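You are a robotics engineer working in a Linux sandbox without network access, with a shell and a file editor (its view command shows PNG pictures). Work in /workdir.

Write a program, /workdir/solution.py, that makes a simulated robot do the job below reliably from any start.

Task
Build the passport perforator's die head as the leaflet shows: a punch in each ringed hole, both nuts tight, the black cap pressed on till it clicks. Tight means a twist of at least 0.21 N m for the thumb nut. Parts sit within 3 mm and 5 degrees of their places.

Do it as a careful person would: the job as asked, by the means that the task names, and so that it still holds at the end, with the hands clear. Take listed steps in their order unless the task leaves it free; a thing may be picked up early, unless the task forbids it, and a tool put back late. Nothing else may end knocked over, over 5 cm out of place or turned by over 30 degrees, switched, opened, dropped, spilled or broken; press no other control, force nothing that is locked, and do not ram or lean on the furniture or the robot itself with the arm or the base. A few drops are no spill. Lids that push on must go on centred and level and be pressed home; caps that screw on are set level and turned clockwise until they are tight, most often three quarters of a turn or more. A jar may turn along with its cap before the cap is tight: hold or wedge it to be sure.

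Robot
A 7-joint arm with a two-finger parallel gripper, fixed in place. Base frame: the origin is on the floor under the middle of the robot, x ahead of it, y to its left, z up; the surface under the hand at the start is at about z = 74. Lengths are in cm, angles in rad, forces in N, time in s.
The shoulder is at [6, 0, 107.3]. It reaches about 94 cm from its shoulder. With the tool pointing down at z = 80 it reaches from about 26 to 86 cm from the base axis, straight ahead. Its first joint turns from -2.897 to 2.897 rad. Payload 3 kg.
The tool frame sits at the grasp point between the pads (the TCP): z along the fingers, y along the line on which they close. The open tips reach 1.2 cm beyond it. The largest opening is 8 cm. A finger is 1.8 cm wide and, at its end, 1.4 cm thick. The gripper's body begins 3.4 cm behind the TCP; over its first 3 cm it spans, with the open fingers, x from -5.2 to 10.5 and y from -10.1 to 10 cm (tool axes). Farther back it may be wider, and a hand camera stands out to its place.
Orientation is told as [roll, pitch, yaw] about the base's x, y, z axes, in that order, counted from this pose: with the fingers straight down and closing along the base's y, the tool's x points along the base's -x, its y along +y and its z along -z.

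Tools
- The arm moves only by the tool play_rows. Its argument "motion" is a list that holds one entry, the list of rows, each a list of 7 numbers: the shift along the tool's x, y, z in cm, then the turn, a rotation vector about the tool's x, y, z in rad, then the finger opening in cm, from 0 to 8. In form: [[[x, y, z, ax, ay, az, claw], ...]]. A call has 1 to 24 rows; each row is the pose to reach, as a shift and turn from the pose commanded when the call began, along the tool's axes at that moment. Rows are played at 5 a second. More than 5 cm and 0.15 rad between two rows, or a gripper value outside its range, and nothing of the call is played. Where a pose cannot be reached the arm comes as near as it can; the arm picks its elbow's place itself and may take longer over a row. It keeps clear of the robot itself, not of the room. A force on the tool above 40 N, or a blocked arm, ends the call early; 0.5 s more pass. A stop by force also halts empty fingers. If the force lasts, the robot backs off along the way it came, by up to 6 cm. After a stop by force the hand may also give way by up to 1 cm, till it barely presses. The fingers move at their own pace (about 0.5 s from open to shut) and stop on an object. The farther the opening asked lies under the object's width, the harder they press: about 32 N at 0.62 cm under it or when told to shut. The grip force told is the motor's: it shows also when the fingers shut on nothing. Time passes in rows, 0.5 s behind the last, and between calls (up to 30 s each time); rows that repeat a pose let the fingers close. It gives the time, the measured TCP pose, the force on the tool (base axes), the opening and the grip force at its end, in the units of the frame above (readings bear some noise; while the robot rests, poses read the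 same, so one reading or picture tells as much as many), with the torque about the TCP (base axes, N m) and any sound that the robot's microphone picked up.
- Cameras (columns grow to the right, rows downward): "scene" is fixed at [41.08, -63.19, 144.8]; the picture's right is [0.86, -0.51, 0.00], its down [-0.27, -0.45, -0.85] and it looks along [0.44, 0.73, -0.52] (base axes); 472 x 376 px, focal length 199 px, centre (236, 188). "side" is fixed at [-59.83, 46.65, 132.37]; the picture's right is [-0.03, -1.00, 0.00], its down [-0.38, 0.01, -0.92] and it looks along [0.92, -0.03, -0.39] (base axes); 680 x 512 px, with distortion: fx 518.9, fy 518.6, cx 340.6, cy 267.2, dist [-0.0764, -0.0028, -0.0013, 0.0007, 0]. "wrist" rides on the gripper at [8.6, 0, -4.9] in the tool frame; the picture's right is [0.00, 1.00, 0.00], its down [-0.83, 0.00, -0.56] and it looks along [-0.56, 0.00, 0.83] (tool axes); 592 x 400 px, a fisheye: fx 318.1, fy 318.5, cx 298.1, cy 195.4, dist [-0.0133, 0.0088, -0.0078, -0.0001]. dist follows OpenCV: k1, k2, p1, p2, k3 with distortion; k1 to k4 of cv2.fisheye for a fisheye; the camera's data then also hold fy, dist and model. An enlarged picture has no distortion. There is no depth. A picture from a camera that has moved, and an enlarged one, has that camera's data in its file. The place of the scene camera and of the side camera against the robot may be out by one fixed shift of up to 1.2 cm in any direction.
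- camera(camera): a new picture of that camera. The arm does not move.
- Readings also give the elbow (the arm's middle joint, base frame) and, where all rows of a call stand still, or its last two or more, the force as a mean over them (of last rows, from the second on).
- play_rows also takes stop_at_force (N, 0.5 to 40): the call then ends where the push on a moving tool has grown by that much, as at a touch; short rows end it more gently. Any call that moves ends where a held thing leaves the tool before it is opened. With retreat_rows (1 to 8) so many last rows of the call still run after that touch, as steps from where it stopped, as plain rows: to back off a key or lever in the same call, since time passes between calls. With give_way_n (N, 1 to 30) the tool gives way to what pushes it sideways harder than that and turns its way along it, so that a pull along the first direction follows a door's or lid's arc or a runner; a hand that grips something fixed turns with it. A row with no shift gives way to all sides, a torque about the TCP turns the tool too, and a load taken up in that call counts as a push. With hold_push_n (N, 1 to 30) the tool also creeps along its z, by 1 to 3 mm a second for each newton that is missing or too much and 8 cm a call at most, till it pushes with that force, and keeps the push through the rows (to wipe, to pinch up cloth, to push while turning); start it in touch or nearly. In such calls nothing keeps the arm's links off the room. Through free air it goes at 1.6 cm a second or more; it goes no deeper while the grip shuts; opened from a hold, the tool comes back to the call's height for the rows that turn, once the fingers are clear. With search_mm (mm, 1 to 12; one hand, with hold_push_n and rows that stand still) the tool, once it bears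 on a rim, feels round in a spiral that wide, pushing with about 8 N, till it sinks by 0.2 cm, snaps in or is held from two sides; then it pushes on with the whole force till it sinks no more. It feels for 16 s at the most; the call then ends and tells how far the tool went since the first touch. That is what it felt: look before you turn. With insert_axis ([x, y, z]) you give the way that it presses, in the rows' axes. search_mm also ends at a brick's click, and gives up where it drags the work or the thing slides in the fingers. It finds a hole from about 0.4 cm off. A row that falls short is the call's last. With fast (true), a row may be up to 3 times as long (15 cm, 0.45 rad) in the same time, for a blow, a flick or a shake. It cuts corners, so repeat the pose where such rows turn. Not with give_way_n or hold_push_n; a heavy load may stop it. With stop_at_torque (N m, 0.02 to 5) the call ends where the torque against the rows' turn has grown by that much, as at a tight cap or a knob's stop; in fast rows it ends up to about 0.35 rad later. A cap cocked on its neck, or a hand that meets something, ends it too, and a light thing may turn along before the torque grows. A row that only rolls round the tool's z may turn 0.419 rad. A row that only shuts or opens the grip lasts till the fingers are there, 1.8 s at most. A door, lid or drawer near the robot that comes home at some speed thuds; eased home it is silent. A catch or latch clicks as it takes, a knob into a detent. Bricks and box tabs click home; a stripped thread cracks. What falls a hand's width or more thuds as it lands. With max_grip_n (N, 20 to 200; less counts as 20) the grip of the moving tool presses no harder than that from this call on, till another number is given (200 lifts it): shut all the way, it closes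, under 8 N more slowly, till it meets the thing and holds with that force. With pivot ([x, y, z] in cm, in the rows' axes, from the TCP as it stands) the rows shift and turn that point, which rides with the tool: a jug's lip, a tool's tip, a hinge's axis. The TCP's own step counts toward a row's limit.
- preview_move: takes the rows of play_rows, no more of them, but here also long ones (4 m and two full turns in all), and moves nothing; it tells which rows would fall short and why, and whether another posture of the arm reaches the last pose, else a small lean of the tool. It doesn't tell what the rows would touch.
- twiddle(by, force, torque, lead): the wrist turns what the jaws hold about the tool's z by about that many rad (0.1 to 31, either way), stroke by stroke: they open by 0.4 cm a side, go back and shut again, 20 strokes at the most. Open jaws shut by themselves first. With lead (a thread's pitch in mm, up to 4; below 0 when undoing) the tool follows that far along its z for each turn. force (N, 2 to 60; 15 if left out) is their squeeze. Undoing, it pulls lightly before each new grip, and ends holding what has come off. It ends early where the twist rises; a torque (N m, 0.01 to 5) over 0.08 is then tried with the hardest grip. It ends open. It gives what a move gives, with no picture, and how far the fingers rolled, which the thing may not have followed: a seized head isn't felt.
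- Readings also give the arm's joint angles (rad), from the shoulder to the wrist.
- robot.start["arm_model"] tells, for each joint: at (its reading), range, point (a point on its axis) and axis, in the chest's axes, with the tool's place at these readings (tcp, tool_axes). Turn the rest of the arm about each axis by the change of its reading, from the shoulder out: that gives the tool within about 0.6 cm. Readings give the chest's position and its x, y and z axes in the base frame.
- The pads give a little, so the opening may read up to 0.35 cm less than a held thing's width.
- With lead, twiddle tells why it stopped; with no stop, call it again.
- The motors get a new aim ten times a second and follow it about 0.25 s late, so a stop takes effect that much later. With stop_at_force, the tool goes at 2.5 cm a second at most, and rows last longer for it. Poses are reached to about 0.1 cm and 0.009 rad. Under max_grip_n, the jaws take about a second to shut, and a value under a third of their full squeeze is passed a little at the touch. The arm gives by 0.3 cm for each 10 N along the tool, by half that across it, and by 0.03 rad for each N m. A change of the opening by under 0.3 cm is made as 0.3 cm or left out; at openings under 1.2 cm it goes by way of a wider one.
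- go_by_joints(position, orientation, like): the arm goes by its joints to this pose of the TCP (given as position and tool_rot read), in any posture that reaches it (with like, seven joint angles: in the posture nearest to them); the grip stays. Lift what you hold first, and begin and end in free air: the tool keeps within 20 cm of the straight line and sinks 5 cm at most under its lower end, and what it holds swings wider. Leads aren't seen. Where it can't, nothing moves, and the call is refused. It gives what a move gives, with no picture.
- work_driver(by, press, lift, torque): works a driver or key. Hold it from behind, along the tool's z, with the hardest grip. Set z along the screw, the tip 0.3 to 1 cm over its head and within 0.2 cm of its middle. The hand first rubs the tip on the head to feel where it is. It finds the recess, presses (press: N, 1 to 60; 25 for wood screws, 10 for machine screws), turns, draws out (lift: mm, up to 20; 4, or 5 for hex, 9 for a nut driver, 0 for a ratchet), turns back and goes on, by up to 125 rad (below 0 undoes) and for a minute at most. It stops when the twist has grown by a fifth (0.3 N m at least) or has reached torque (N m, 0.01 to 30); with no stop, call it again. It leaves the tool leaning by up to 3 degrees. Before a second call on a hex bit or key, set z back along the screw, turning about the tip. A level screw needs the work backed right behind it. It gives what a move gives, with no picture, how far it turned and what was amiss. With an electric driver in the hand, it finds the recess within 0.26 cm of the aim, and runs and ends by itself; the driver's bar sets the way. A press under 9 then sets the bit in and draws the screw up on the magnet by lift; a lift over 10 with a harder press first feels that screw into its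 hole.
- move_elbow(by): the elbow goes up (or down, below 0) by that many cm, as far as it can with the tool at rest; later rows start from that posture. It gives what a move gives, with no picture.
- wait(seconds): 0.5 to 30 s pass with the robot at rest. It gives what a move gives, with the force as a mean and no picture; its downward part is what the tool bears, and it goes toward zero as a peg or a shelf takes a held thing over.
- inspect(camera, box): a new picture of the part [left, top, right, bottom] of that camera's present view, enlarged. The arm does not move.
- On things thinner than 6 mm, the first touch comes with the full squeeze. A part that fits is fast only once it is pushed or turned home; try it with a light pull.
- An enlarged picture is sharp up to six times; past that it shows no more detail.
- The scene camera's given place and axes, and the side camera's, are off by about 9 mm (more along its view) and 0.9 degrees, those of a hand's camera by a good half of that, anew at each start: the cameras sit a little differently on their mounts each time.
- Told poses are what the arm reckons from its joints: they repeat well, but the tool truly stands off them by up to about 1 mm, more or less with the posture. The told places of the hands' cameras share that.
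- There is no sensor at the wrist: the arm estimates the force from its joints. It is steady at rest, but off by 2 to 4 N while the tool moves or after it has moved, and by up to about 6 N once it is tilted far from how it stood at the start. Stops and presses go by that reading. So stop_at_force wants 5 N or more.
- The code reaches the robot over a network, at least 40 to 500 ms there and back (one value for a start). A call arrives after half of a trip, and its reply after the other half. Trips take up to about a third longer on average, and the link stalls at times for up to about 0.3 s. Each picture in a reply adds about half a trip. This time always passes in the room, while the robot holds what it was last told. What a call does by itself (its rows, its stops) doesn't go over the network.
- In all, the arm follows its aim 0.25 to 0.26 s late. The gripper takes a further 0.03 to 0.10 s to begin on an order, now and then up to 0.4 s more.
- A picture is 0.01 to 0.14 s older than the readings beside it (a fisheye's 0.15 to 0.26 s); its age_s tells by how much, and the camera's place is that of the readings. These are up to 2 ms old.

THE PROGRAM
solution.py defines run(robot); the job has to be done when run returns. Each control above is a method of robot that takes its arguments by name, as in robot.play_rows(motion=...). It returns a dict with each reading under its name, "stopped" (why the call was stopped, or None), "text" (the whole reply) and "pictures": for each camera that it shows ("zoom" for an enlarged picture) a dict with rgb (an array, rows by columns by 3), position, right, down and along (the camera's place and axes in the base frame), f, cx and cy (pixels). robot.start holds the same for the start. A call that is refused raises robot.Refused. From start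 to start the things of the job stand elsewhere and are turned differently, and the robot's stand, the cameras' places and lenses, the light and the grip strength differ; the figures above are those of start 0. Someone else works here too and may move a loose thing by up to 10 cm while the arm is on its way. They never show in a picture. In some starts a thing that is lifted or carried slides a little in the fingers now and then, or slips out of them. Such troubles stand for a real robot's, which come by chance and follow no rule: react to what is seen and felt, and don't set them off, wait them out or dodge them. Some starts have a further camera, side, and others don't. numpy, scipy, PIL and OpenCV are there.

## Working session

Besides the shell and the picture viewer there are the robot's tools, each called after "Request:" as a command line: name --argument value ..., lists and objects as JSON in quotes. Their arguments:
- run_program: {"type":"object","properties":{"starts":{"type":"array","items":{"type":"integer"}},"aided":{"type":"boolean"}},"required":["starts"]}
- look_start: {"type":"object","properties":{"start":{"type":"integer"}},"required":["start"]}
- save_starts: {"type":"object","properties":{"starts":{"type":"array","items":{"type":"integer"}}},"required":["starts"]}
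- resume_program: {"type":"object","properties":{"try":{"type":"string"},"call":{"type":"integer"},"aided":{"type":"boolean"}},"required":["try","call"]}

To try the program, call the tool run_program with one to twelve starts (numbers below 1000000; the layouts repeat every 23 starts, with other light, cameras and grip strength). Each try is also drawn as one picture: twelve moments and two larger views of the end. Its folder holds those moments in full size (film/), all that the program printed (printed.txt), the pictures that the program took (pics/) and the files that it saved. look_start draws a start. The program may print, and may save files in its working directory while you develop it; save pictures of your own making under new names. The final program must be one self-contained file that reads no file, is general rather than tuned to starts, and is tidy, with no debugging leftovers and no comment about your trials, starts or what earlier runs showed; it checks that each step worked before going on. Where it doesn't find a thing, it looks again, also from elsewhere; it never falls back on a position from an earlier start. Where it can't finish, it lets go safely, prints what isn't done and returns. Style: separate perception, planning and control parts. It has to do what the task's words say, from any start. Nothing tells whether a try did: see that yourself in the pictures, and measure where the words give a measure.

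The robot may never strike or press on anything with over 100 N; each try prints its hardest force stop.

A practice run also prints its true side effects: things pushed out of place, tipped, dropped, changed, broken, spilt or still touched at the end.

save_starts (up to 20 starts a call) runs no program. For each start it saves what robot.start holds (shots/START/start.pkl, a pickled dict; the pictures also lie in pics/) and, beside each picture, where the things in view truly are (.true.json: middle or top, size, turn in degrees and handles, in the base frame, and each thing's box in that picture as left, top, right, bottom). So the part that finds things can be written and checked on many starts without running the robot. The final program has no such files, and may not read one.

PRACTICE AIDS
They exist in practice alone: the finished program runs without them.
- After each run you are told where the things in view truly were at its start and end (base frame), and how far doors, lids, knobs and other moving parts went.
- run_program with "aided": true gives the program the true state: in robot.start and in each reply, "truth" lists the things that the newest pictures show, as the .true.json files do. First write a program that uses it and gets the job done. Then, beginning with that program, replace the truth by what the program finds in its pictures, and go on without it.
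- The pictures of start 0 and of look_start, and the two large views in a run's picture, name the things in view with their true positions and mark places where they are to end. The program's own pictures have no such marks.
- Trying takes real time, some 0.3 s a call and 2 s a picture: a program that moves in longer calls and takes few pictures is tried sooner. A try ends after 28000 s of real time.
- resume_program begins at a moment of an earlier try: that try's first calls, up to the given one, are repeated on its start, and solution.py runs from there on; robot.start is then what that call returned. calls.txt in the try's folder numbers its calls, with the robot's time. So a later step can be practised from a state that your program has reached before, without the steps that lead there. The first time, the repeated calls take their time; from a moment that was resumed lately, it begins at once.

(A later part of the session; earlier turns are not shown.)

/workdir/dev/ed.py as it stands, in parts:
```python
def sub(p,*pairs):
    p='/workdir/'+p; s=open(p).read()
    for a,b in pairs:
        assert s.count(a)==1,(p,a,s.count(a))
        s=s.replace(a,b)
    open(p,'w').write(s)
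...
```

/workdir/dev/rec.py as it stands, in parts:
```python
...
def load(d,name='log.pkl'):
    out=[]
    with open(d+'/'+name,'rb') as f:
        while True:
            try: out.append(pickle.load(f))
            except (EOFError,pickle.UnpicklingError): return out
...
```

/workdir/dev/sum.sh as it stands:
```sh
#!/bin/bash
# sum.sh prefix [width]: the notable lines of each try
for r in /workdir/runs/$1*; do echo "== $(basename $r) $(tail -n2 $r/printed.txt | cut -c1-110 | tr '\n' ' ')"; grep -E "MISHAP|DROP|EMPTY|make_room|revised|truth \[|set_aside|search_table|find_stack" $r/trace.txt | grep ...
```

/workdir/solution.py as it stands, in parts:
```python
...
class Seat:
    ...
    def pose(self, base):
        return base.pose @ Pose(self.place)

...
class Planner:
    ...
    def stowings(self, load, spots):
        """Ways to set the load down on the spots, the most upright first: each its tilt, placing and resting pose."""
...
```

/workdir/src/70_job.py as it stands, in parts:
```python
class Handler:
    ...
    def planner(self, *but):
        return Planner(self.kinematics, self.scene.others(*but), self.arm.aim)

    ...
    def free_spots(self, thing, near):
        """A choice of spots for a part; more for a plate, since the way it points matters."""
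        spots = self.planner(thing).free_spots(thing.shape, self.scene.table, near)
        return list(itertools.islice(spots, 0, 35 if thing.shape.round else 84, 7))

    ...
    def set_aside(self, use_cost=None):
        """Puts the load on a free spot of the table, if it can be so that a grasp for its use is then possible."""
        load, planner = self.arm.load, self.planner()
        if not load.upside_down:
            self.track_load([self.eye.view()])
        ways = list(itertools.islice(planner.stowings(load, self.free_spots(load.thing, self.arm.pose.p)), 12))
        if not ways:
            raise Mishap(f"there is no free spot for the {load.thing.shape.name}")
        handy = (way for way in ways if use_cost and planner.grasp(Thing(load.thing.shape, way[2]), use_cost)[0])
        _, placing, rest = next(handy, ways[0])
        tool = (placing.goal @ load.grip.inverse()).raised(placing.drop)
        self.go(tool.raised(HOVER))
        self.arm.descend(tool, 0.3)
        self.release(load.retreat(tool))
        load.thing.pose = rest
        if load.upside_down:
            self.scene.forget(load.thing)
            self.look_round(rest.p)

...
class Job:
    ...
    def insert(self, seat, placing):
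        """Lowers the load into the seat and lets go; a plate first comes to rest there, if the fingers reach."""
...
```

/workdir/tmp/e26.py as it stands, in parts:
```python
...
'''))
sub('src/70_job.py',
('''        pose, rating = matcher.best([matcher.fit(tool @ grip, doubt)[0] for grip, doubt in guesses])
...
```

```bash
cd /workdir && cat src/60_arm.py && cat src/20_parts.py | sed -n 150,315p
```

```text
# =====================================================================================
# Control
# =====================================================================================


class Mishap(Exception):
    """A step didn't work; it may be tried again after a look round the place, if one is given."""

    def __init__(self, reason, place=None):
        super().__init__(reason)
        self.place = place


class Arm:
    """Moves the hand through poses given in the base frame."""

    ROWS_PER_CALL = 24

    def __init__(self, robot):
        self.robot, self.claw, self.sounds, self.load = robot, 8.0, [], None
        self.read(robot.start)
        self.aim = self.pose

    def read(self, reply):
        self.pose = Pose(reply["position"], Rotation.from_euler("xyz", reply["tool_rot"]).as_matrix() @ FINGERS_DOWN)
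        self.gap, self.joints, self.stopped = reply["finger_gap"], reply["joint angles"], reply.get("stopped")
        self.short = "out of reach" in reply.get("text", "")
        self.sounds += [line for line in reply.get("text", "").splitlines() if line.startswith("heard")]

    def lost_load(self):
        return self.load is not None and (self.gap < self.load.width / 2 or "left the tool" in (self.stopped or ""))

    def play(self, path, claw=None, **options):
        """Goes through the poses; False if the arm was stopped or fell short."""
        self.claw = self.claw if claw is None else claw
        for first in range(0, len(path), self.ROWS_PER_CALL):
            poses = path[first:first + self.ROWS_PER_CALL]
            steps = [self.aim.inverse() @ pose for pose in poses]
            rows = [np.r_[step.p, turn_vector(step.R), self.claw].tolist() for step in steps]
            self.read(self.robot.play_rows(motion=[rows], **options))
            if self.stopped or self.short:
                self.aim = self.pose
                if self.lost_load():
                    raise Mishap(f"the {self.load.thing.shape.name} slipped out of the fingers")
                return False
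            self.aim = poses[-1]
        self.aim = self.aim.toward(self.pose, 0.5)
        return True

    def swing(self, pose, joints):
        """Goes by the joints to a pose in free air, in the given posture; False if there is no way."""
        angles = Rotation.from_matrix(pose.R @ FINGERS_DOWN).as_euler("xyz").tolist()
        try:
            self.read(self.robot.go_by_joints(position=pose.p.tolist(), orientation=angles, like=joints.tolist()))
        except self.robot.Refused:
            return False
        self.aim = self.pose
        if self.stopped:
            raise Mishap(f"the arm was stopped ({self.stopped})")
        return True

    def move(self, pose, claw=None):
        """Goes straight to a pose in free air and comes to rest there."""
        if not self.play(straight(self.aim, pose) + [pose], claw):
            raise Mishap(f"the arm was stopped ({self.stopped or 'out of reach'})")

    def feel(self, pose, step=0.4, force=7.0):
        """Goes toward a pose, slowly at last, till it is there or touches something; tells how far short it is."""
        near = pose.toward(self.aim, min(1, 0.45 / (pose.distance(self.aim) + 1e-6)))
        self.play(straight(self.aim, near, step) + straight(near, pose, min(step, 0.12)), stop_at_force=force)
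        return self.pose.distance(pose)

    def descend(self, pose, step=0.4):
        """Feels down to a pose; False if something is in the way. As the force reading wavers, it tries twice."""
        if self.feel(pose, step) < 0.3:
            return True
        self.move(self.aim.raised(0.4))
        return self.feel(pose, step) < 0.3

    def line_up(self, pose):
        """Comes down the last bit to a pose, as exactly as the joints allow."""
        self.move(pose.raised(0.5))
        for height in (0.25, 0.1, 0.0):
            if height < 0.25 and np.linalg.norm((self.pose.p - pose.p)[:2]) < 0.04 and self.pose.angle(pose) < 0.007:
                break
            self.move(pose.raised(height))

    def wiggle(self, reach):
        """Circles ever wider under a light push, to slip off a rim."""
        middle = self.aim.raised(-0.15)
        path = [middle.nudged([reach * s * np.cos(16 * s), reach * s * np.sin(16 * s), 0, 0, 0, 0.01 * np.sin(25 * s)])
                for s in np.linspace(0.05, 1, 20)]
        self.play(path + [middle], stop_at_force=25)

    def wipe(self, shift, push):
        """Presses down on what is under the fingers and goes along by the shift."""
        path = [self.aim] * 3 + straight(self.aim, self.aim.shifted(shift), 0.25)
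        self.play(path, hold_push_n=push, insert_axis=(-UP @ self.aim.R).tolist())
        self.aim = self.pose

    def set_fingers(self, claw):
        self.play([self.aim], claw)

    def twiddle(self, **options):
        self.read(self.robot.twiddle(**options))
        self.aim, self.claw = self.pose, self.gap


class Eye:
    """Takes views with the wrist camera."""

    def __init__(self, robot, arm):
        self.robot, self.arm = robot, arm
        self.mount = Mount(arm.pose, robot.camera(camera="wrist")["pictures"]["wrist"])

    def situation(self):
        return self.arm.pose, self.arm.gap, self.mount, self.arm.load

    def view(self):
        return View(self.robot.camera(camera="wrist")["pictures"]["wrist"], *self.situation())

    def close_up(self, centre, radius):
        """An enlarged view of a place."""
        lens = self.mount.lens
        local = (self.arm.pose @ self.mount.pose).inverse()(centre)
        half = np.clip(radius / np.linalg.norm(local) * lens.focal[0], 50, 190)
        middle = np.clip(lens.pixels(local), half, lens.size - half)
        box = [int(side) for side in (*(middle - half), *(middle + half))]
        picture = self.robot.inspect(camera="wrist", box=box)["pictures"]["zoom"]
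        return View(picture, *self.situation())
        back = self.pose.inverse()
        return self.shape.blocks(back(points), back(eye), margin)


class Group:
    """Things that move as one, seen as one shape with the origin of the first."""

    name, paint, round = "stack", None, False

    def __init__(self, things):
        self.members = [Thing(thing.shape, things[0].pose.inverse() @ thing.pose) for thing in things]
        self.radius, self.height = things[0].shape.radius, things[0].shape.height

    def outline(self, eye):
        curves = [(member.pose, member.shape.outline(member.pose.inverse()(eye))) for member in self.members]
        points, ways = joined([(pose(points), ways @ pose.R.T) for pose, (points, ways) in curves])
        seen = ~np.any([member.hides(points, eye) for member in self.members], axis=0)
        return points[seen], ways[seen]


def ramp(value, low, high):
    return np.clip((value - low) / (high - low), 0, 1)


def painted(*colour, hue=0.3, gloss=0.0):
    """Tells how well colours match this one, give or take some hue; a glossy one varies more in brightness."""
    def match(rgb):
        ratios = np.log((rgb + 8.0) / (np.array(colour, np.float32) + 8.0))
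        return ramp(np.ptp(ratios, axis=-1), 2 * hue, hue) * ramp(abs(ratios.mean(-1)) - gloss, 0.8, 0.45)
    return match


TABLE_COLOUR = (200, 175, 135)
TABLE_PAINT = painted(*TABLE_COLOUR, hue=0.08, gloss=0.4)
POSTS = (-7.0, 7.0)
POST_TOP = 9.0
SHANK = 2.8
PLATE_LENGTH, PLATE_WIDTH = 16.6, 5.6
HOLES = [(2.1 * i, 1.8 * j) for i in range(-2, 3) for j in (-1, 0, 1)]
RINGED_HOLES = [(2.1 * i, 1.8 * j) for i in range(-2, 3) for j in (-1, 0, 1) if (i + j) % 2]


def plate(name, thickness, paint, top=(), edges=(), solids=()):
    half_x, half_y = PLATE_LENGTH / 2, PLATE_WIDTH / 2
    upper, lower = ([*rectangle(half_x, half_y, z), *(circle(0.445, z, x) for x in POSTS)] for z in (thickness, 0))
    body = Box((-half_x, half_x), (-half_y, half_y), (0, thickness))
    return Shape(name, [body, *solids], [*upper, *top], [*lower, *edges], paint)


SHOE = Shape("die shoe",
             [Box((-8.97, 8.97), (-3.97, 3.97), (0, 1.8)), *(Cylinder(0.39, 1.8, 8.85, x) for x in POSTS)],
             rectangle(8.97, 3.97, 1.8),
             [*rectangle(8.97, 3.97, 0),
              *(circle(r, z, x) for x in POSTS for r, z in ((0.39, 1.8), (0.39, 8.85), (0.3, POST_TOP)))],
             painted(119, 113, 105))
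DIE_PLATE = plate("die plate", 0.6, painted(46, 53, 70, gloss=0.25),
                  *([circle(0.325, z, *hole) for hole in HOLES] for z in (0.6, 0)))
HOLDER = plate("punch holder", 1.0, painted(212, 156, 60),
               [circle(0.754 if hole in RINGED_HOLES else 0.325, 1.0, *hole) for hole in HOLES],
               [circle(r, 1.0, *hole) for hole in RINGED_HOLES for r in (0.325, 0.462)])
BACKING_PLATE = plate("backing plate", 0.6, painted(82, 152, 83),
                      edges=[circle(0.8, 0.6), circle(0.8, 1.55), circle(0.65, 1.7)], solids=[Cylinder(0.8, 0.6, 1.55)])
SPRING = Shape("spring", [Cylinder(1.0, 0, 2.5)], [circle(1.0, 2.5), circle(0.45, 2.5)],
               [circle(1.0, 0), circle(0.45, 0)], painted(186, 72, 58), count=2)
PUNCH = Shape("punch", [Cylinder(0.3, 0, SHANK), Cylinder(0.64, SHANK, 3.8)], [circle(0.62, 3.8)],
              [circle(0.64, SHANK)], painted(165, 156, 144, hue=0.115, gloss=0.1), count=8)
EMPTY_HOLE = Shape("empty hole", [Box((-0.3, 0.3), (-0.3, 0.3), (-0.5, -0.1))], [circle(0.325, 0), circle(0.462, 0)])
NUT = Shape("thumb nut", [Cylinder(0.8, 0, 0.5), Cylinder(1.39, 0.5, 1.5)], [circle(1.39, 1.5), circle(0.425, 1.5)],
            [circle(1.39, 0.5), circle(0.8, 0), circle(0.425, 0)], painted(150, 108, 36, gloss=0.45), count=2)
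CAP = Shape("cap", [Cylinder(1.4, 0, 1.6), Cylinder(0.6, 1.6, 1.9)], [circle(1.4, 1.6)], [circle(1.4, 0)],
            painted(73, 66, 60))

BLOCK = Shape("punch block", [Box((-7.2, 7.2), (-3.6, 3.6), (0, 2.4))],
              [*rectangle(7.2, 3.6, 2.4), *(circle(0.33, 2.4, x, y) for x in (-5.4, -1.8, 1.8, 5.4) for y in (-2, 2))],
              rectangle(7.2, 3.6, 0), painted(74, 68, 64), 0.6)
REST = Shape("plate rest",
             [*(Box((x - 0.6, x + 0.6), (-12.5, 12.5), (0, 1.4)) for x in (-6.2, 6.2)),
              *(Box((-5.6, 5.6), (y - 0.8, y + 0.8), (0, 0.6)) for y in (-10.5, 10.5))],
             [*rectangle(0.6, 12.5, 1.4, -6.2), *rectangle(0.6, 12.5, 1.4, 6.2),
              *rectangle(5.6, 0.8, 0.6, 0, -10.5), *rectangle(5.6, 0.8, 0.6, 0, 10.5)])
LEAFLET_LEAN = np.radians(30)
LEAFLET = Shape("leaflet", [Box((-21, 21), (0, 0.4), (0.5, 30.5)), Box((-21, 21), (0.4, 17), (2, 11))], [],
                [line((-21, 0, 0.5), (21, 0, 0.5), 1), *(line((x, 0, 0.5), (x, 0, 24), 0.5) for x in (-21, 21))],
                spacing=1.2)

PLATES = (DIE_PLATE, HOLDER, BACKING_PLATE)
REVERSIBLE = (SPRING, DIE_PLATE)


def alike(pose, shape, turns=36):
    """The poses in which a part looks the same as in this one."""
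    sides = [pose] + [pose @ Pose(shape.height * UP, turn((np.pi, 0, 0)))] * (shape in REVERSIBLE)
    yaws = np.linspace(0, 2 * np.pi, turns if shape.round else 2, endpoint=False)
    return [side @ Pose.level(0, 0, 0, yaw) for side in sides for yaw in yaws]


def turned_over(pose, shape):
    """The pose of a punch, nut or plate that is the other way up, with its widest piece in the same place."""
    height = shape.solids[1].bottom + shape.solids[1].top if shape.round else shape.solids[0].high[2]
    return pose @ Pose(height * UP, turn((np.pi, 0, 0)))


@dataclass(eq=False)
class Seat:
    """Where a part goes on its base.

    It begins to engage `entry` over that place, may drop home from `drop` over it, and is later
    screwed down by `sink`.
    """
    shape: Shape
    base: Shape
    place: tuple
    entry: float
    drop: float
    sink: float = 0.0

    def pose(self, base):
        return base.pose @ Pose(self.place)

    def holds(self, thing, base):
        """Whether the thing sits in this seat of the base."""
        def close(pose):
            x, y, z = thing.pose.p - pose.p
            askew = thing.pose.angle(pose) > (0.15 if self.shape.round else 0.02)
            return np.hypot(x, y) < 0.3 and -0.45 - self.sink < z < 0.45 and not askew

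        matching = thing.shape is self.shape and base.shape is self.base
        return matching and any(map(close, alike(self.pose(base), self.shape)))


SEATS = [Seat(DIE_PLATE, SHOE, (0, 0, 1.8), 7.2, 1.5),
         *(Seat(SPRING, SHOE, (x, 0, 2.4), 6.6, 2.4) for x in POSTS),
         Seat(HOLDER, SHOE, (0, 0, 4.9), 4.1, 0.6),
         *(Seat(PUNCH, HOLDER, (*hole, -1.8), SHANK, 1.5) for hole in RINGED_HOLES),
         Seat(BACKING_PLATE, SHOE, (0, 0, 6.9), 2.1, 0.0),
         *(Seat(NUT, SHOE, (x, 0, 8.25), 0.75, 0.0, 0.75) for x in POSTS),
         Seat(CAP, BACKING_PLATE, (0, 0, 0.7), 1.0, 0.0)]
NICHES = SEATS + [Seat(PUNCH, HOLDER, (*hole, -1.8), SHANK, 1.5) for hole in HOLES if hole not in RINGED_HOLES]

CAMERA_PLACE = np.array([8.6, 0, -4.9])
CAMERA_AHEAD = np.array([-0.5625, 0, 0.8268])
CAMERA_SLANT = 0.597


def finger_boxes(gap):
    """The fingers in the tool's frame at an opening; the tips come first."""
    steps = [(0.9, 0.0, 1.45, -0.6, 1.2), (1.0, 0.3, 2.0, -1.4, -0.6), (1.1, 0.3, 2.8, -3.4, -1.4)]
    return [Box((-half, half), (side * (gap / 2 + inner), side * (gap / 2 + outer)), (top, bottom))
            for half, inner, outer, top, bottom in steps for side in (-1, 1)]


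def finger_fronts(gap):
    """The edges that the finger tips turn to the camera, in the tool's frame."""
    ends = [((0.1, 0.93), (0.85, 0.93)), ((0.92, -0.4), (0.92, 0.85)), ((1.415, -0.4), (1.415, 0.7))]
    edges = [line(*((0.958, side * (gap / 2 + y), z) for y, z in pair), 0.12) for pair in ends for side in (-1, 1)]
    return Shape("fingers", finger_boxes(gap)[:2], edges)


HAND_BOXES = [Box((-2.1, 2.1), (-10.2, 10.2), (-7.4, -3.4)),    # The gripper's body, from the front to the back.
              Box((-3.3, 3.3), (-5.0, 5.0), (-7.4, -5.2)),
              Box((-3.3, 3.3), (-10.4, 10.4), (-10.6, -7.4)),
              Box((-5.25, -2.1), (-2.2, 2.2), (-10.6, -4.5)),   # Its plug.
              Box((8.6, 10.2), (-1.6, 1.6), (-5.7, -4.85)),     # The camera and its bracket.
              Box((7.1, 11.0), (-1.6, 1.6), (-7.3, -5.6)),
              Box((3.0, 11.5), (-2.2, 2.2), (-12.0, -7.3)),
              Box((-5.5, 5.5), (-5.5, 5.5), (-27.0, -10.6))]    # The wrist.
```

```bash
cd /workdir && python - <<'E'
import sys; sys.path.insert(0,'dev')
from ed import *
sub('src/70_job.py',("""        ways = list(itertools.islice(planner.stowings(load, self.free_spots(load.thing, self.arm.pose.p)), 12))
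""","""        spots = [spot for near in (self.arm.pose.p, load.thing.middle) for spot in self.free_spots(load.thing, near)]
        ways = list(itertools.islice(planner.stowings(load, spots), 12))
"""))
E
echo '{}' > dev/cfg.json; dev/build.sh && awk 'length>120' solution.py; cp solution.py tmp/solution_046_clean.py; rm -rf tmp/src_046; cp -r src tmp/src_046; dev/build.sh dev; df -h . | tail -1; du -sh runs
```

```text
2475 lines
2682 lines
/dev/vda        252G  8.5G   73G  11% /
6.9G	runs
```

Request:
run_program --starts '[80,81,82,83,84,85,86,87,88,89]'

```text
start 80: the program ran to its end; ended at 1041 s after 452 calls; force stops 0; side effects: none; picture: runs/046_start80/film.png
truly, at the start (base frame, cm): die shoe middle [41.9, 54.9, 78.5], turned -29.0 degrees; die plate middle [20.2, 66.2, 75.7], turned -52.0 degrees; punch holder middle [32.7, 47.2, 74.5], turned 131.0 degrees; backing plate middle [32.0, 72.3, 75.9], turned -104.0 degrees; die punch middle [58.7, 59.5, 75.9], turned 70.0 degrees; die punch middle [49.6, 64.6, 75.9], turned 108.0 degrees; die punch middle [57.6, 39.1, 75.9], turned -14.0 degrees; die punch middle [68.1, 16.5, 75.9], turned 16.0 degrees; die punch middle [54.9, 50.4, 75.9], turned 137.0 degrees; die punch middle [49.2, 35.4, 75.9], turned -141.0 degrees; die punch middle [52.6, 24.7, 75.9], turned -44.0 degrees; die punch middle [55.0, 33.2, 75.9], turned 116.0 degrees; urethane spring middle [71.6, 23.9, 75.2], turned -14.0 degrees; urethane spring middle [77.8, 21.8, 75.2], turned -137.0 degrees; thumb nut middle [53.8, 44.9, 74.7], turned -174.0 degrees; thumb nut middle [46.9, 28.4, 74.7], turned -122.0 degrees
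truly, at the end (base frame, cm): die shoe middle [41.8, 54.8, 78.5], turned -30.0 degrees; die plate middle [41.8, 54.8, 76.1], turned -30.0 degrees; punch holder middle [41.8, 54.8, 79.4], turned 150.0 degrees; backing plate middle [41.8, 54.8, 81.7], turned -30.0 degrees; urethane spring middle [35.7, 58.3, 77.6], turned 24.0 degrees; urethane spring middle [47.9, 51.3, 77.6], turned -98.0 degrees; thumb nut middle [47.9, 51.3, 82.2], turned 180.0 degrees; thumb nut middle [35.7, 58.3, 82.2], turned -147.0 degrees; strike cap middle [41.8, 54.8, 82.4], turned 113.0 degrees; leaflet middle [64.3, 71.3, 87.3], turned -45.0 degrees; die plate rest middle [27.1, 71.6, 74.7], turned -52.0 degrees; punch block middle [67.2, 38.9, 75.2], turned -45.0 degrees
The die head is built.
calls 452 sim 1040 real 1689 cpu 117 drops 0 MB 217

start 81: the program ran to its end; ended at 895 s after 425 calls; force stops 0; side effects: none; picture: runs/046_start81/film.png
truly, at the start (base frame, cm): die shoe middle [39.7, 45.7, 78.5], turned -61.0 degrees; die plate middle [1.6, 59.6, 75.3], turned -177.0 degrees; punch holder middle [10.1, 69.4, 75.9], turned -55.0 degrees; backing plate middle [15.3, 84.2, 75.6], turned -156.0 degrees; die punch middle [25.7, 26.5, 75.9], turned -68.0 degrees; die punch middle [70.4, 37.0, 75.9], turned 76.0 degrees; die punch middle [74.4, 29.5, 75.9], turned 140.0 degrees; die punch middle [18.3, 34.9, 75.9], turned 84.0 degrees; die punch middle [30.0, 37.7, 75.9], turned 152.0 degrees; die punch middle [37.2, 31.1, 75.9], turned -73.0 degrees; die punch middle [22.3, 24.9, 75.9], turned 144.0 degrees; die punch middle [29.4, 28.3, 75.9], turned 106.0 degrees; urethane spring middle [31.9, 22.7, 75.2], turned 9.0 degrees; urethane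 spring middle [42.8, 30.6, 75.2], turned 161.0 degrees; thumb nut middle [62.1, 33.8, 74.7], turned -60.0 degrees; thumb nut middle [47.0, 14.7, 74.7], turned 75.0 degrees
truly, at the end (base frame, cm): die shoe middle [39.7, 45.7, 78.5], turned -61.0 degrees; die plate middle [39.7, 45.7, 76.1], turned 119.0 degrees; punch holder middle [39.7, 45.7, 79.4], turned -61.0 degrees; backing plate middle [39.8, 45.7, 81.7], turned -61.0 degrees; die punch middle [39.2, 50.3, 79.0], turned -26.0 degrees; die punch middle [40.2, 41.1, 79.0], turned 74.0 degrees; die punch middle [43.3, 42.9, 79.0], turned 20.0 degrees; die punch middle [38.2, 44.8, 79.0], turned 85.0 degrees; die punch middle [40.7, 43.8, 79.0], turned -133.0 degrees; die punch middle [41.3, 46.5, 79.0], turned 66.0 degrees; die punch middle [36.1, 48.5, 79.0], turned 93.0 degrees; die punch middle [38.7, 47.5, 79.0], turned -88.0 degrees; urethane spring middle [36.2, 51.7, 77.6], turned 37.0 degrees; urethane spring middle [43.1, 39.5, 77.6], turned 154.0 degrees; thumb nut middle [43.1, 39.5, 82.2], turned -117.0 degrees; thumb nut middle [36.3, 51.8, 82.2], turned 114.0 degrees
The die head is built.
calls 425 sim 895 real 1579 cpu 137 drops 0 MB 207

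start 82: the program ran to its end; ended at 1745 s after 556 calls; force stops 0; side effects: none; picture: runs/046_start82/film.png
truly, at the start (base frame, cm): die shoe middle [33.4, 52.5, 78.5], turned 140.0 degrees; die plate middle [-0.6, 60.8, 75.3], turned 27.0 degrees; punch holder middle [13.7, 45.5, 74.5], turned 38.0 degrees; backing plate middle [11.9, 82.9, 76.2], turned 125.0 degrees; die punch middle [17.4, 40.4, 75.9], turned 142.0 degrees; die punch middle [24.6, 46.0, 75.9], turned 114.0 degrees; die punch middle [21.5, 35.0, 75.9], turned -69.0 degrees; die punch middle [66.2, 26.8, 75.9], turned 115.0 degrees; die punch middle [39.5, 41.2, 75.9], turned -65.0 degrees; die punch middle [58.4, 20.6, 75.9], turned -92.0 degrees; die punch middle [45.9, 17.1, 75.9], turned -160.0 degrees; die punch middle [41.0, 11.3, 75.9], turned 166.0 degrees; urethane spring middle [36.3, 38.4, 75.2], turned -157.0 degrees; urethane spring middle [62.8, 39.7, 75.2], turned -72.0 degrees; thumb nut middle [56.6, 16.3, 74.7], turned 61.0 degrees; thumb nut middle [53.4, 10.9, 74.7], turned -169.0 degrees
truly, at the end (base frame, cm): die shoe middle [33.4, 52.4, 78.5], turned 139.0 degrees; die plate middle [33.4, 52.5, 76.1], turned -41.0 degrees; punch holder middle [33.5, 52.4, 79.4], turned -40.0 degrees; backing plate middle [33.5, 52.4, 81.7], turned 139.0 degrees; die punch middle [35.1, 51.1, 79.0], turned 12.0 degrees; die punch middle [32.3, 51.0, 79.0], turned -45.0 degrees; die punch middle [35.5, 48.4, 79.0], turned 59.0 degrees; die punch middle [29.0, 53.7, 79.0], turned -85.0 degrees; die punch middle [31.8, 53.7, 79.0], turned -48.0 degrees; die punch middle [31.5, 56.5, 79.0], turned -10.0 degrees; die punch middle [34.6, 53.8, 79.0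], turned 12.0 degrees; die punch middle [37.9, 51.1, 79.0], turned -159.0 degrees; urethane spring middle [28.1, 57.0, 77.6], turned -138.0 degrees; urethane spring middle [38.8, 47.9, 77.6], turned -65.0 degrees; thumb nut middle [38.7, 47.9, 82.2], turned -60.0 degrees; thumb nut middle [28.1, 57.0, 82.2], turned -1.0 degrees
The die head is built.
calls 556 sim 1744 real 3638 cpu 1720 drops 0 MB 244

start 83: the program ran to its end; ended at 891 s after 446 calls; force stops 0; side effects: none; picture: runs/046_start83/film.png
truly, at the start (base frame, cm): die shoe middle [66.0, 9.8, 78.5], turned -88.0 degrees; die plate middle [59.8, 30.8, 75.4], turned -123.0 degrees; punch holder middle [51.4, 7.2, 74.5], turned -5.0 degrees; backing plate middle [84.0, 37.4, 75.1], turned 30.0 degrees; die punch middle [79.4, -22.8, 75.9], turned -28.0 degrees; die punch middle [85.6, -20.3, 75.9], turned -108.0 degrees; die punch middle [60.6, -45.7, 75.9], turned 32.0 degrees; die punch middle [50.7, -23.3, 75.9], turned 137.0 degrees; die punch middle [77.9, -42.8, 75.9], turned -68.0 degrees; die punch middle [54.8, -13.1, 75.9], turned 106.0 degrees; die punch middle [58.6, -13.4, 75.9], turned -101.0 degrees; die punch middle [72.8, -39.2, 75.9], turned 79.0 degrees; urethane spring middle [58.2, -8.0, 75.2], turned -74.0 degrees; urethane spring middle [49.6, -0.4, 75.2], turned -52.0 degrees; thumb nut middle [50.3, -9.9, 74.7], turned -70.0 degrees; thumb nut middle [76.0, 1.2, 74.7], turned 152.0 degrees
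truly, at the end (base frame, cm): die shoe middle [66.0, 9.8, 78.5], turned -88.0 degrees; die plate middle [66.0, 9.7, 76.1], turned 92.0 degrees; punch holder middle [66.0, 9.8, 79.4], turned -88.0 degrees; backing plate middle [66.0, 9.8, 81.7], turned -88.0 degrees; die punch middle [67.7, 9.9, 79.0], turned 85.0 degrees; die punch middle [64.3, 5.5, 79.0], turned 116.0 degrees; die punch middle [64.2, 9.7, 79.0], turned 119.0 degrees; die punch middle [64.1, 13.9, 79.0], turned -100.0 degrees; die punch middle [67.9, 5.7, 79.0], turned -138.0 degrees; die punch middle [67.6, 14.0, 79.0], turned 100.0 degrees; die punch middle [66.0, 11.9, 79.0], turned 98.0 degrees; die punch middle [66.1, 7.7, 79.0], turned 64.0 degrees; urethane spring middle [66.3, 2.8, 77.6], turned -60.0 degrees; urethane spring middle [65.6, 16.7, 77.6], turned -20.0 degrees; thumb nut middle [65.7, 16.7, 82.3], turned -4.0 degrees; thumb nut middle [66.2, 2.8, 82.2], turned 19.0 degrees
The die head is built.
calls 446 sim 891 real 1465 cpu 122 drops 0 MB 191

start 84: the program ran to its end; ended at 823 s after 418 calls; force stops 0; side effects: none; picture: runs/046_start84/film.png
truly, at the start (base frame, cm): die shoe middle [47.4, 35.0, 78.5], turned -54.0 degrees; die plate middle [19.9, 42.0, 74.3], turned 111.0 degrees; punch holder middle [39.1, 24.8, 74.5], turned 144.0 degrees; backing plate middle [35.9, 67.6, 76.1], turned -167.0 degrees; die punch middle [72.0, 5.7, 75.9], turned 37.0 degrees; die punch middle [64.7, 1.8, 75.9], turned 112.0 degrees; die punch middle [57.6, 22.5, 75.9], turned 62.0 degrees; die punch middle [68.0, 9.6, 75.9], turned -99.0 degrees; die punch middle [52.2, 17.8, 75.9], turned 78.0 degrees; die punch middle [56.1, 38.1, 75.9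], turned -79.0 degrees; die punch middle [64.4, 23.1, 75.9], turned -114.0 degrees; die punch middle [80.8, 3.5, 75.9], turned 90.0 degrees; urethane spring middle [57.5, 15.2, 75.2], turned 9.0 degrees; urethane spring middle [51.6, 8.6, 75.2], turned 87.0 degrees; thumb nut middle [80.9, -11.3, 74.7], turned 66.0 degrees; thumb nut middle [45.0, 13.4, 74.7], turned 33.0 degrees
truly, at the end (base frame, cm): die shoe middle [47.4, 34.9, 78.5], turned -54.0 degrees; die plate middle [47.3, 35.0, 76.1], turned 126.0 degrees; punch holder middle [47.3, 35.0, 79.4], turned 127.0 degrees; backing plate middle [47.4, 35.0, 81.7], turned 126.0 degrees; die punch middle [48.4, 30.5, 79.0], turned -151.0 degrees; die punch middle [46.1, 36.7, 79.0], turned -101.0 degrees; die punch middle [46.3, 39.5, 79.0], turned -28.0 degrees; die punch middle [45.9, 33.9, 79.0], turned -97.0 degrees; die punch middle [43.4, 37.3, 79.0], turned 118.0 degrees; die punch middle [48.6, 33.3, 79.0], turned -153.0 degrees; die punch middle [48.7, 36.0, 79.0], turned -80.0 degrees; die punch middle [51.3, 32.7, 79.0], turned 64.0 degrees; urethane spring middle [51.5, 29.3, 77.6], turned 27.0 degrees; urethane spring middle [43.2, 40.6, 77.6], turned 125.0 degrees; thumb nut middle [51.5, 29.3, 82.2], turned 88.0 degrees; thumb nut middle [43.2, 40.6, 82.2], turned 33.0 degrees
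The die head is built.
calls 418 sim 823 real 1408 cpu 101 drops 0 MB 210

start 85: the program ran to its end; ended at 867 s after 424 calls; force stops 0; side effects: none; picture: runs/046_start85/film.png
truly, at the start (base frame, cm): die shoe middle [38.3, 42.4, 78.5], turned -32.0 degrees; die plate middle [16.6, 47.0, 74.3], turned 128.0 degrees; punch holder middle [32.6, 25.8, 74.5], turned 123.0 degrees; backing plate middle [28.6, 77.1, 76.0], turned 10.0 degrees; die punch middle [29.0, 55.1, 75.9], turned -177.0 degrees; die punch middle [74.9, 37.2, 75.9], turned -158.0 degrees; die punch middle [55.9, 38.1, 75.9], turned 158.0 degrees; die punch middle [52.9, 9.3, 75.9], turned -58.0 degrees; die punch middle [48.3, 32.1, 75.9], turned 62.0 degrees; die punch middle [75.7, 15.2, 75.9], turned 133.0 degrees; die punch middle [56.9, 13.0, 75.9], turned 149.0 degrees; die punch middle [61.1, 15.1, 75.9], turned -63.0 degrees; urethane spring middle [27.0, 38.1, 75.2], turned 175.0 degrees; urethane spring middle [40.2, 17.5, 75.2], turned -51.0 degrees; thumb nut middle [49.9, 24.7, 74.7], turned 169.0 degrees; thumb nut middle [50.1, 17.9, 74.7], turned 133.0 degrees
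truly, at the end (base frame, cm): die shoe middle [38.3, 42.4, 78.5], turned -33.0 degrees; die plate middle [38.3, 42.4, 76.1], turned 147.0 degrees; punch holder middle [38.2, 42.4, 79.4], turned 147.0 degrees; backing plate middle [38.2, 42.4, 81.7], turned -33.0 degrees; die punch middle [39.3, 43.9, 79.0], turned -116.0 degrees; die punch middle [42.8, 41.6, 79.0], turned -166.0 degrees; die punch middle [40.0, 41.3, 79.0], turned 84.0 degrees; die punch middle [33.8, 43.2, 79.0], turned -41.0 degrees; die punch middle [36.5, 43.6, 79.0], turned 66.0 degrees; die punch middle [40.8, 38.6, 79.0], turned -62.0 degrees; die punch middle [35.7, 46.2, 79.0], turned 49.0 degrees; die punch middle [37.2, 40.8, 79.0], turned 30.0 degrees; urethane spring middle [44.2, 38.6, 77.6], turned 165.0 degrees; urethane spring middle [32.4, 46.2, 77.6], turned -4.0 degrees; thumb nut middle [44.2, 38.6, 82.2], turned 102.0 degrees; thumb nut middle [32.4, 46.1, 82.2], turned -173.0 degrees
The die head is built.
calls 424 sim 867 real 1445 cpu 101 drops 0 MB 207

start 86: the program ran to its end; ended at 1036 s after 456 calls; force stops 0; side effects: none; picture: runs/046_start86/film.png
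truly, at the start (base frame, cm): die shoe middle [34.9, 51.7, 78.5], turned -46.0 degrees; die plate middle [10.0, 56.7, 75.1], turned 22.0 degrees; punch holder middle [20.0, 44.8, 74.5], turned 57.0 degrees; backing plate middle [1.8, 76.5, 75.9], turned -39.0 degrees; die punch middle [61.7, 28.2, 75.9], turned -37.0 degrees; die punch middle [40.2, 56.4, 75.9], turned 32.0 degrees; die punch middle [59.0, 46.0, 75.9], turned 59.0 degrees; die punch middle [21.4, 69.1, 75.9], turned -48.0 degrees; die punch middle [55.0, 24.3, 75.9], turned -157.0 degrees; die punch middle [73.8, 35.8, 75.9], turned -83.0 degrees; die punch middle [50.5, 26.0, 75.9], turned -79.0 degrees; die punch middle [40.6, 39.7, 75.9], turned -8.0 degrees; urethane spring middle [43.0, 20.0, 75.2], turned 11.0 degrees; urethane spring middle [44.1, 29.8, 75.2], turned -125.0 degrees; thumb nut middle [31.6, 31.5, 74.7], turned 24.0 degrees; thumb nut middle [28.9, 40.7, 74.7], turned -88.0 degrees
truly, at the end (base frame, cm): die shoe middle [35.0, 51.8, 78.5], turned -47.0 degrees; die plate middle [35.0, 51.8, 76.1], turned -47.0 degrees; punch holder middle [35.0, 51.9, 79.4], turned 133.0 degrees; backing plate middle [35.0, 51.9, 81.7], turned -46.0 degrees; die punch middle [33.6, 50.6, 79.0], turned -113.0 degrees; die punch middle [36.3, 53.1, 79.0], turned 53.0 degrees; die punch middle [36.4, 50.4, 79.0], turned 33.0 degrees; die punch middle [36.5, 47.6, 79.0], turned -143.0 degrees; die punch middle [33.5, 53.4, 79.0], turned 157.0 degrees; die punch middle [39.2, 50.1, 79.0], turned 179.0 degrees; die punch middle [30.7, 53.7, 79.0], turned -46.0 degrees; die punch middle [33.4, 56.1, 79.0], turned -2.0 degrees; urethane spring middle [30.2, 56.9, 77.6], turned 49.0 degrees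; urethane spring middle [39.8, 46.7, 77.6], turned -106.0 degrees; thumb nut middle [30.2, 56.9, 82.2], turned 31.0 degrees; thumb nut middle [39.8, 46.7, 82.2], turned 179.0 degrees
The die head is built.
calls 456 sim 1035 real 1682 cpu 114 drops 0 MB 206

start 87: the program ran to its end; ended at 684 s after 347 calls; force stops 0; side effects: none; picture: runs/046_start87/film.png
truly, at the start (base frame, cm): die shoe middle [58.8, 45.3, 78.5], turned 131.0 degrees; die plate middle [20.3, 50.7, 74.6], turned 80.0 degrees; punch holder middle [31.2, 62.9, 75.9], turned -56.0 degrees; backing plate middle [44.2, 75.5, 75.1], turned 77.0 degrees; die punch middle [55.1, 29.6, 75.9], turned 142.0 degrees; die punch middle [82.0, 2.0, 75.9], turned -6.0 degrees; die punch middle [82.2, 14.5, 75.9], turned -142.0 degrees; die punch middle [48.8, 33.9, 75.9], turned 85.0 degrees; die punch middle [66.8, 23.4, 75.9], turned -151.0 degrees; die punch middle [87.0, 19.3, 75.9], turned 171.0 degrees; die punch middle [52.7, 35.0, 75.9], turned 139.0 degrees; die punch middle [62.5, 17.4, 75.9], turned 42.0 degrees; urethane spring middle [42.7, 46.9, 75.2], turned -91.0 degrees; urethane spring middle [48.5, 28.5, 75.2], turned 25.0 degrees; thumb nut middle [50.9, 16.2, 74.7], turned -89.0 degrees; thumb nut middle [74.3, 8.9, 74.7], turned -150.0 degrees
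truly, at the end (base frame, cm): die shoe middle [58.8, 45.2, 78.5], turned 131.0 degrees; die plate middle [58.8, 45.3, 76.1], turned 131.0 degrees; punch holder middle [58.8, 45.2, 79.4], turned -49.0 degrees; backing plate middle [50.7, 76.4, 74.8], turned 50.0 degrees; die punch middle [57.5, 49.5, 79.0], turned 157.0 degrees; die punch middle [60.2, 43.7, 79.0], turned -25.0 degrees; die punch middle [60.2, 40.8, 79.0], turned 32.0 degrees; die punch middle [54.7, 47.2, 79.0], turned -84.0 degrees; die punch middle [60.2, 46.4, 79.0], turned -9.0 degrees; die punch middle [62.9, 43.3, 79.0], turned -139.0 degrees; die punch middle [57.5, 46.8, 79.0], turned 36.0 degrees; die punch middle [57.4, 44.1, 79.0], turned -59.0 degrees; urethane spring middle [63.4, 40.0, 77.6], turned -112.0 degrees; urethane spring middle [54.2, 50.5, 77.6], turned 27.0 degrees; thumb nut middle [50.9, 16.2, 74.7], turned -89.0 degrees; thumb nut middle [74.3, 8.9, 74.7], turned -150.0 degrees
Stopped: the backing plate can't be grasped. Not done: seat a backing plate (1x), seat a thumb nut (2x), run down a thumb nut (2x), tighten a thumb nut (2x), seat a cap (1x), press the cap home (1x).
calls 347 sim 684 real 998 cpu 186 drops 0 MB 223

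start 88: the program ran to its end; ended at 915 s after 431 calls; force stops 0; side effects: none; picture: runs/046_start88/film.png
truly, at the start (base frame, cm): die shoe middle [44.7, 42.5, 78.5], turned -144.0 degrees; die plate middle [28.0, 46.2, 74.3], turned 35.0 degrees; punch holder middle [30.8, 67.7, 75.9], turned -41.0 degrees; backing plate middle [29.5, 80.6, 75.9], turned 138.0 degrees; die punch middle [33.4, 28.4, 75.9], turned 63.0 degrees; die punch middle [56.1, 12.4, 75.9], turned 10.0 degrees; die punch middle [82.9, 11.1, 75.9], turned 1.0 degrees; die punch middle [75.9, 33.5, 75.9], turned -94.0 degrees; die punch middle [76.0, 17.8, 75.9], turned 174.0 degrees; die punch middle [62.9, 35.2, 75.9], turned 96.0 degrees; die punch middle [46.8, 28.7, 75.9], turned -31.0 degrees; die punch middle [56.7, 36.6, 75.9], turned -18.0 degrees; urethane spring middle [50.7, 56.7, 75.2], turned -46.0 degrees; urethane spring middle [50.6, 31.2, 75.2], turned -10.0 degrees; thumb nut middle [66.8, 11.7, 74.7], turned -70.0 degrees; thumb nut middle [59.0, 29.5, 74.7], turned -22.0 degrees
truly, at the end (base frame, cm): die shoe middle [44.7, 42.4, 78.5], turned -144.0 degrees; die plate middle [44.7, 42.4, 76.1], turned 36.0 degrees; punch holder middle [44.7, 42.4, 79.4], turned -144.0 degrees; backing plate middle [44.7, 42.4, 81.7], turned 36.0 degrees; die punch middle [47.1, 46.3, 79.0], turned 66.0 degrees; die punch middle [46.5, 43.7, 79.0], turned -40.0 degrees; die punch middle [42.5, 38.5, 79.0], turned 84.0 degrees; die punch middle [40.4, 41.4, 79.0], turned -29.0 degrees; die punch middle [43.1, 41.2, 79.0], turned -133.0 degrees; die punch middle [45.9, 40.9, 79.0], turned 1.0 degrees; die punch middle [49.2, 43.4, 79.0], turned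 -44.0 degrees; die punch middle [43.7, 43.8, 79.0], turned 45.0 degrees; urethane spring middle [39.0, 38.2, 77.6], turned -58.0 degrees; urethane spring middle [50.3, 46.5, 77.6], turned 10.0 degrees; thumb nut middle [39.1, 38.3, 82.2], turned -112.0 degrees; thumb nut middle [50.4, 46.5, 82.2], turned 16.0 degrees
The die head is built.
calls 431 sim 915 real 1524 cpu 102 drops 0 MB 221

start 89: the program ran to its end; ended at 847 s after 425 calls; force stops 0; side effects: none; picture: runs/046_start89/film.png
truly, at the start (base frame, cm): die shoe middle [47.9, 44.0, 78.5], turned 143.0 degrees; die plate middle [23.9, 37.4, 74.3], turned -33.0 degrees; punch holder middle [33.2, 57.1, 75.9], turned -11.0 degrees; backing plate middle [44.7, 31.1, 74.8], turned 140.0 degrees; die punch middle [35.6, 20.4, 75.9], turned 54.0 degrees; die punch middle [80.7, 16.7, 75.9], turned -169.0 degrees; die punch middle [48.4, 18.3, 75.9], turned 118.0 degrees; die punch middle [60.6, 6.9, 75.9], turned 75.0 degrees; die punch middle [62.4, 12.6, 75.9], turned -137.0 degrees; die punch middle [65.4, 33.8, 75.9], turned 174.0 degrees; die punch middle [64.4, 8.3, 75.9], turned -88.0 degrees; die punch middle [73.3, 9.7, 75.9], turned -131.0 degrees; urethane spring middle [39.3, 22.4, 75.2], turned -23.0 degrees; urethane spring middle [53.6, 6.2, 75.2], turned 103.0 degrees; thumb nut middle [53.5, 22.6, 74.7], turned -59.0 degrees; thumb nut middle [92.4, 14.4, 74.7], turned 136.0 degrees
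truly, at the end (base frame, cm): die shoe middle [47.8, 44.0, 78.5], turned 143.0 degrees; die plate middle [47.9, 44.0, 76.1], turned -37.0 degrees; punch holder middle [47.8, 44.1, 79.4], turned -37.0 degrees; backing plate middle [47.8, 44.0, 81.7], turned 143.0 degrees; die punch middle [43.3, 45.2, 79.0], turned 79.0 degrees; die punch middle [52.2, 43.0, 79.0], turned 28.0 degrees; die punch middle [45.5, 48.0, 79.0], turned 166.0 degrees; die punch middle [46.1, 45.3, 79.0], turned 125.0 degrees; die punch middle [46.7, 42.7, 79.0], turned -19.0 degrees; die punch middle [50.1, 40.2, 79.0], turned -120.0 degrees; die punch middle [48.8, 45.5, 79.0], turned 3.0 degrees; die punch middle [49.5, 42.8, 79.0], turned 20.0 degrees; urethane spring middle [42.2, 48.2, 77.6], turned -3.0 degrees; urethane spring middle [53.4, 39.8, 77.6], turned 125.0 degrees; thumb nut middle [42.2, 48.2, 82.2], turned 35.0 degrees; thumb nut middle [53.4, 39.8, 82.2], turned -24.0 degrees
The die head is built.
calls 425 sim 847 real 1405 cpu 105 drops 0 MB 211
```

```bash
cd /workdir && dev/sum.sh 046 150 12
```

```text
== 046_start80 The die head is built. calls 452 sim 1040 real 1689 cpu 117 drops 0 MB 217 
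66 MISHAP the fingers didn't shut on the spring
77 new spring@[79.34 13.85 74.] err
== 046_start81 The die head is built. calls 425 sim 895 real 1579 cpu 137 drops 0 MB 207 
== 046_start82 The die head is built. calls 556 sim 1744 real 3638 cpu 1720 drops 0 MB 244 
404 MISHAP the cap slipped out of the fingers
414 new cap@[42.41 37.89 75.9]T3.14 err
423 > set_aside .
436 > set_aside .
449 > set_aside .
462 > set_aside .
476 > set_aside .
489 > set_aside .
502 > set_aside .
515 > set_aside .
== 046_start83 The die head is built. calls 446 sim 891 real 1465 cpu 122 drops 0 MB 191 
303 MISHAP the fingers didn't shut on the thumb nut
313 new thumb nut@[60.02 -8.84 74.] err
== 046_start84 The die head is built. calls 418 sim 823 real 1408 cpu 101 drops 0 MB 210 
== 046_start85 The die head is built. calls 424 sim 867 real 1445 cpu 101 drops 0 MB 207 
== 046_start86 The die head is built. calls 456 sim 1035 real 1682 cpu 114 drops 0 MB 206 
262 MISHAP the backing plate slipped out of the fingers
273 new backing plate@[17.39 59.18 74.65]T0.10 err
293 MISHAP the backing plate doesn't go home
== 046_start87 Stopped: the backing plate can't be grasped. Not done: seat a backing plate (1x), seat a thumb nut (2x), run d calls 347 sim 684 real 998 cpu 186 drops 0 MB 223 
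274 MISHAP the fingers didn't shut on the backing plate
285 new backing plate@[50.72 76.39 73.87] err
285 MISHAP the backing plate can't be grasped
295 new
295 MISHAP the backing plate can't be grasped
305 new
305 MISHAP the backing plate can't be grasped
315 new
315 MISHAP the backing plate can't be grasped
325 new
325 MISHAP the backing plate can't be grasped
335 new
== 046_start88 The die head is built. calls 431 sim 915 real 1524 cpu 102 drops 0 MB 221 
== 046_start89 The die head is built. calls 425 sim 847 real 1405 cpu 105 drops 0 MB 211 
```

```bash
cd /workdir && grep -n "backing" runs/046_start87/trace.txt | sed -e 's/  */ /g' | cut -c1-170 | head -40; grep " scene " runs/046_start87/trace.txt | cut -c1-900
```

```text
1: 37 35.0 scene 20 missing [] die shoe@[58.75 45.31 74. ] punch block@[74.25 24.78 74. ] spring@[42.71 47. 74. ] spring@[48.52 28.48 74. ] cap@[63.33 7.58 74. ] leaflet@
93: 95 177.8 chk backing plate 0.84 d [-0.01 -0.09 0.03] [ 0. -0. -0.] err 
349: 264 447.8 > fill backing plate[0. 0. 6.9]
350: 264 447.8 > pick backing plate@[44.18 75.52 74.21] .
353: 269 458.4 fit backing plate 0.80 d [-0.02 -0.01 -0.01] [-0. -0.02 -0. ] err 
354: 269 458.4 > take backing plate@[44.16 75.52 74.19] w5.6 [44.06 75.06 75.75]/[-1.81 0.28 -0.01]
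358: 274 467.4 MISHAP the fingers didn't shut on the backing plate
368: 285 486.6 revised: gone | new backing plate@[50.72 76.39 73.87] err | missing []
369: 285 486.6 > fill backing plate[0. 0. 6.9]
370: 285 486.6 > pick backing plate@[50.72 76.39 73.87] .
371: 285 486.6 > pick backing plate@[50.72 76.39 73.87] .
372: 285 486.6 > drag_free backing plate@[50.72 76.39 73.87]
373: 285 486.6 MISHAP the backing plate can't be grasped
381: 295 520.2 fit backing plate 0.80 d [-0. 0.02 0.04] [-0. 0.01 -0. ] err 
383: 295 520.2 > fill backing plate[0. 0. 6.9]
384: 295 520.2 > pick backing plate@[50.71 76.41 73.91] .
385: 295 520.2 > pick backing plate@[50.71 76.41 73.91] .
386: 295 520.2 > drag_free backing plate@[50.71 76.41 73.91]
387: 295 520.2 MISHAP the backing plate can't be grasped
395: 305 550.1 fit backing plate 0.80 d [ 0.03 -0.04 0.05] [-0.01 -0.01 -0. ] err 
397: 305 550.1 > fill backing plate[0. 0. 6.9]
398: 305 550.1 > pick backing plate@[50.74 76.37 73.96] .
399: 305 550.1 > pick backing plate@[50.74 76.37 73.96] .
400: 305 550.1 > drag_free backing plate@[50.74 76.37 73.96]
401: 305 550.1 MISHAP the backing plate can't be grasped
409: 315 579.8 fit backing plate 0.81 d [-0.02 0.03 -0.07] [ 0.01 0. -0. ] err 
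411: 315 579.8 > fill backing plate[0. 0. 6.9]
412: 315 579.8 > pick backing plate@[50.72 76.4 73.89] .
413: 315 579.8 > pick backing plate@[50.72 76.4 73.89] .
414: 315 579.8 > drag_free backing plate@[50.72 76.4 73.89]
415: 315 579.8 MISHAP the backing plate can't be grasped
423: 325 609.8 fit backing plate 0.77 d [-0.01 0.01 0.04] [0. 0. 0.] err 
425: 325 609.8 > fill backing plate[0. 0. 6.9]
426: 325 609.8 > pick backing plate@[50.71 76.4 73.93] .
427: 325 609.8 > pick backing plate@[50.71 76.4 73.93] .
428: 325 609.8 > drag_free backing plate@[50.71 76.4 73.93]
429: 325 609.8 MISHAP the backing plate can't be grasped
437: 335 639.5 fit backing plate 0.79 d [ 0.03 -0.01 -0.05] [-0. 0. -0.] err 
439: 335 639.5 > fill backing plate[0. 0. 6.9]
440: 335 639.5 > pick backing plate@[50.74 76.4 73.88] .
  37   35.0  scene 20 missing [] die shoe@[58.75 45.31 74.  ] punch block@[74.25 24.78 74.  ] spring@[42.71 47.   74.  ] spring@[48.52 28.48 74.  ] cap@[63.33  7.58 74.  ] leaflet@[65.91 48.4  74.  ]T0.52 punch holder@[31.26 62.94 75.38] backing plate@[44.18 75.52 74.21] die plate@[20.3  50.74 74.29] plate rest@[31.18 62.88 74.  ] thumb nut@[74.37  8.95 74.  ] thumb nut@[50.94 16.19 74.  ] punch@[82.17 14.47 74.  ] punch@[62.51 17.37 74.  ] punch@[48.81 33.98 74.  ] punch@[87.05 19.29 74.  ] punch@[55.07 29.6  74.  ] punch@[52.63 35.04 74.  ] punch@[81.99  2.02 74.  ] punch@[66.8  23.46 74.  ]
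```

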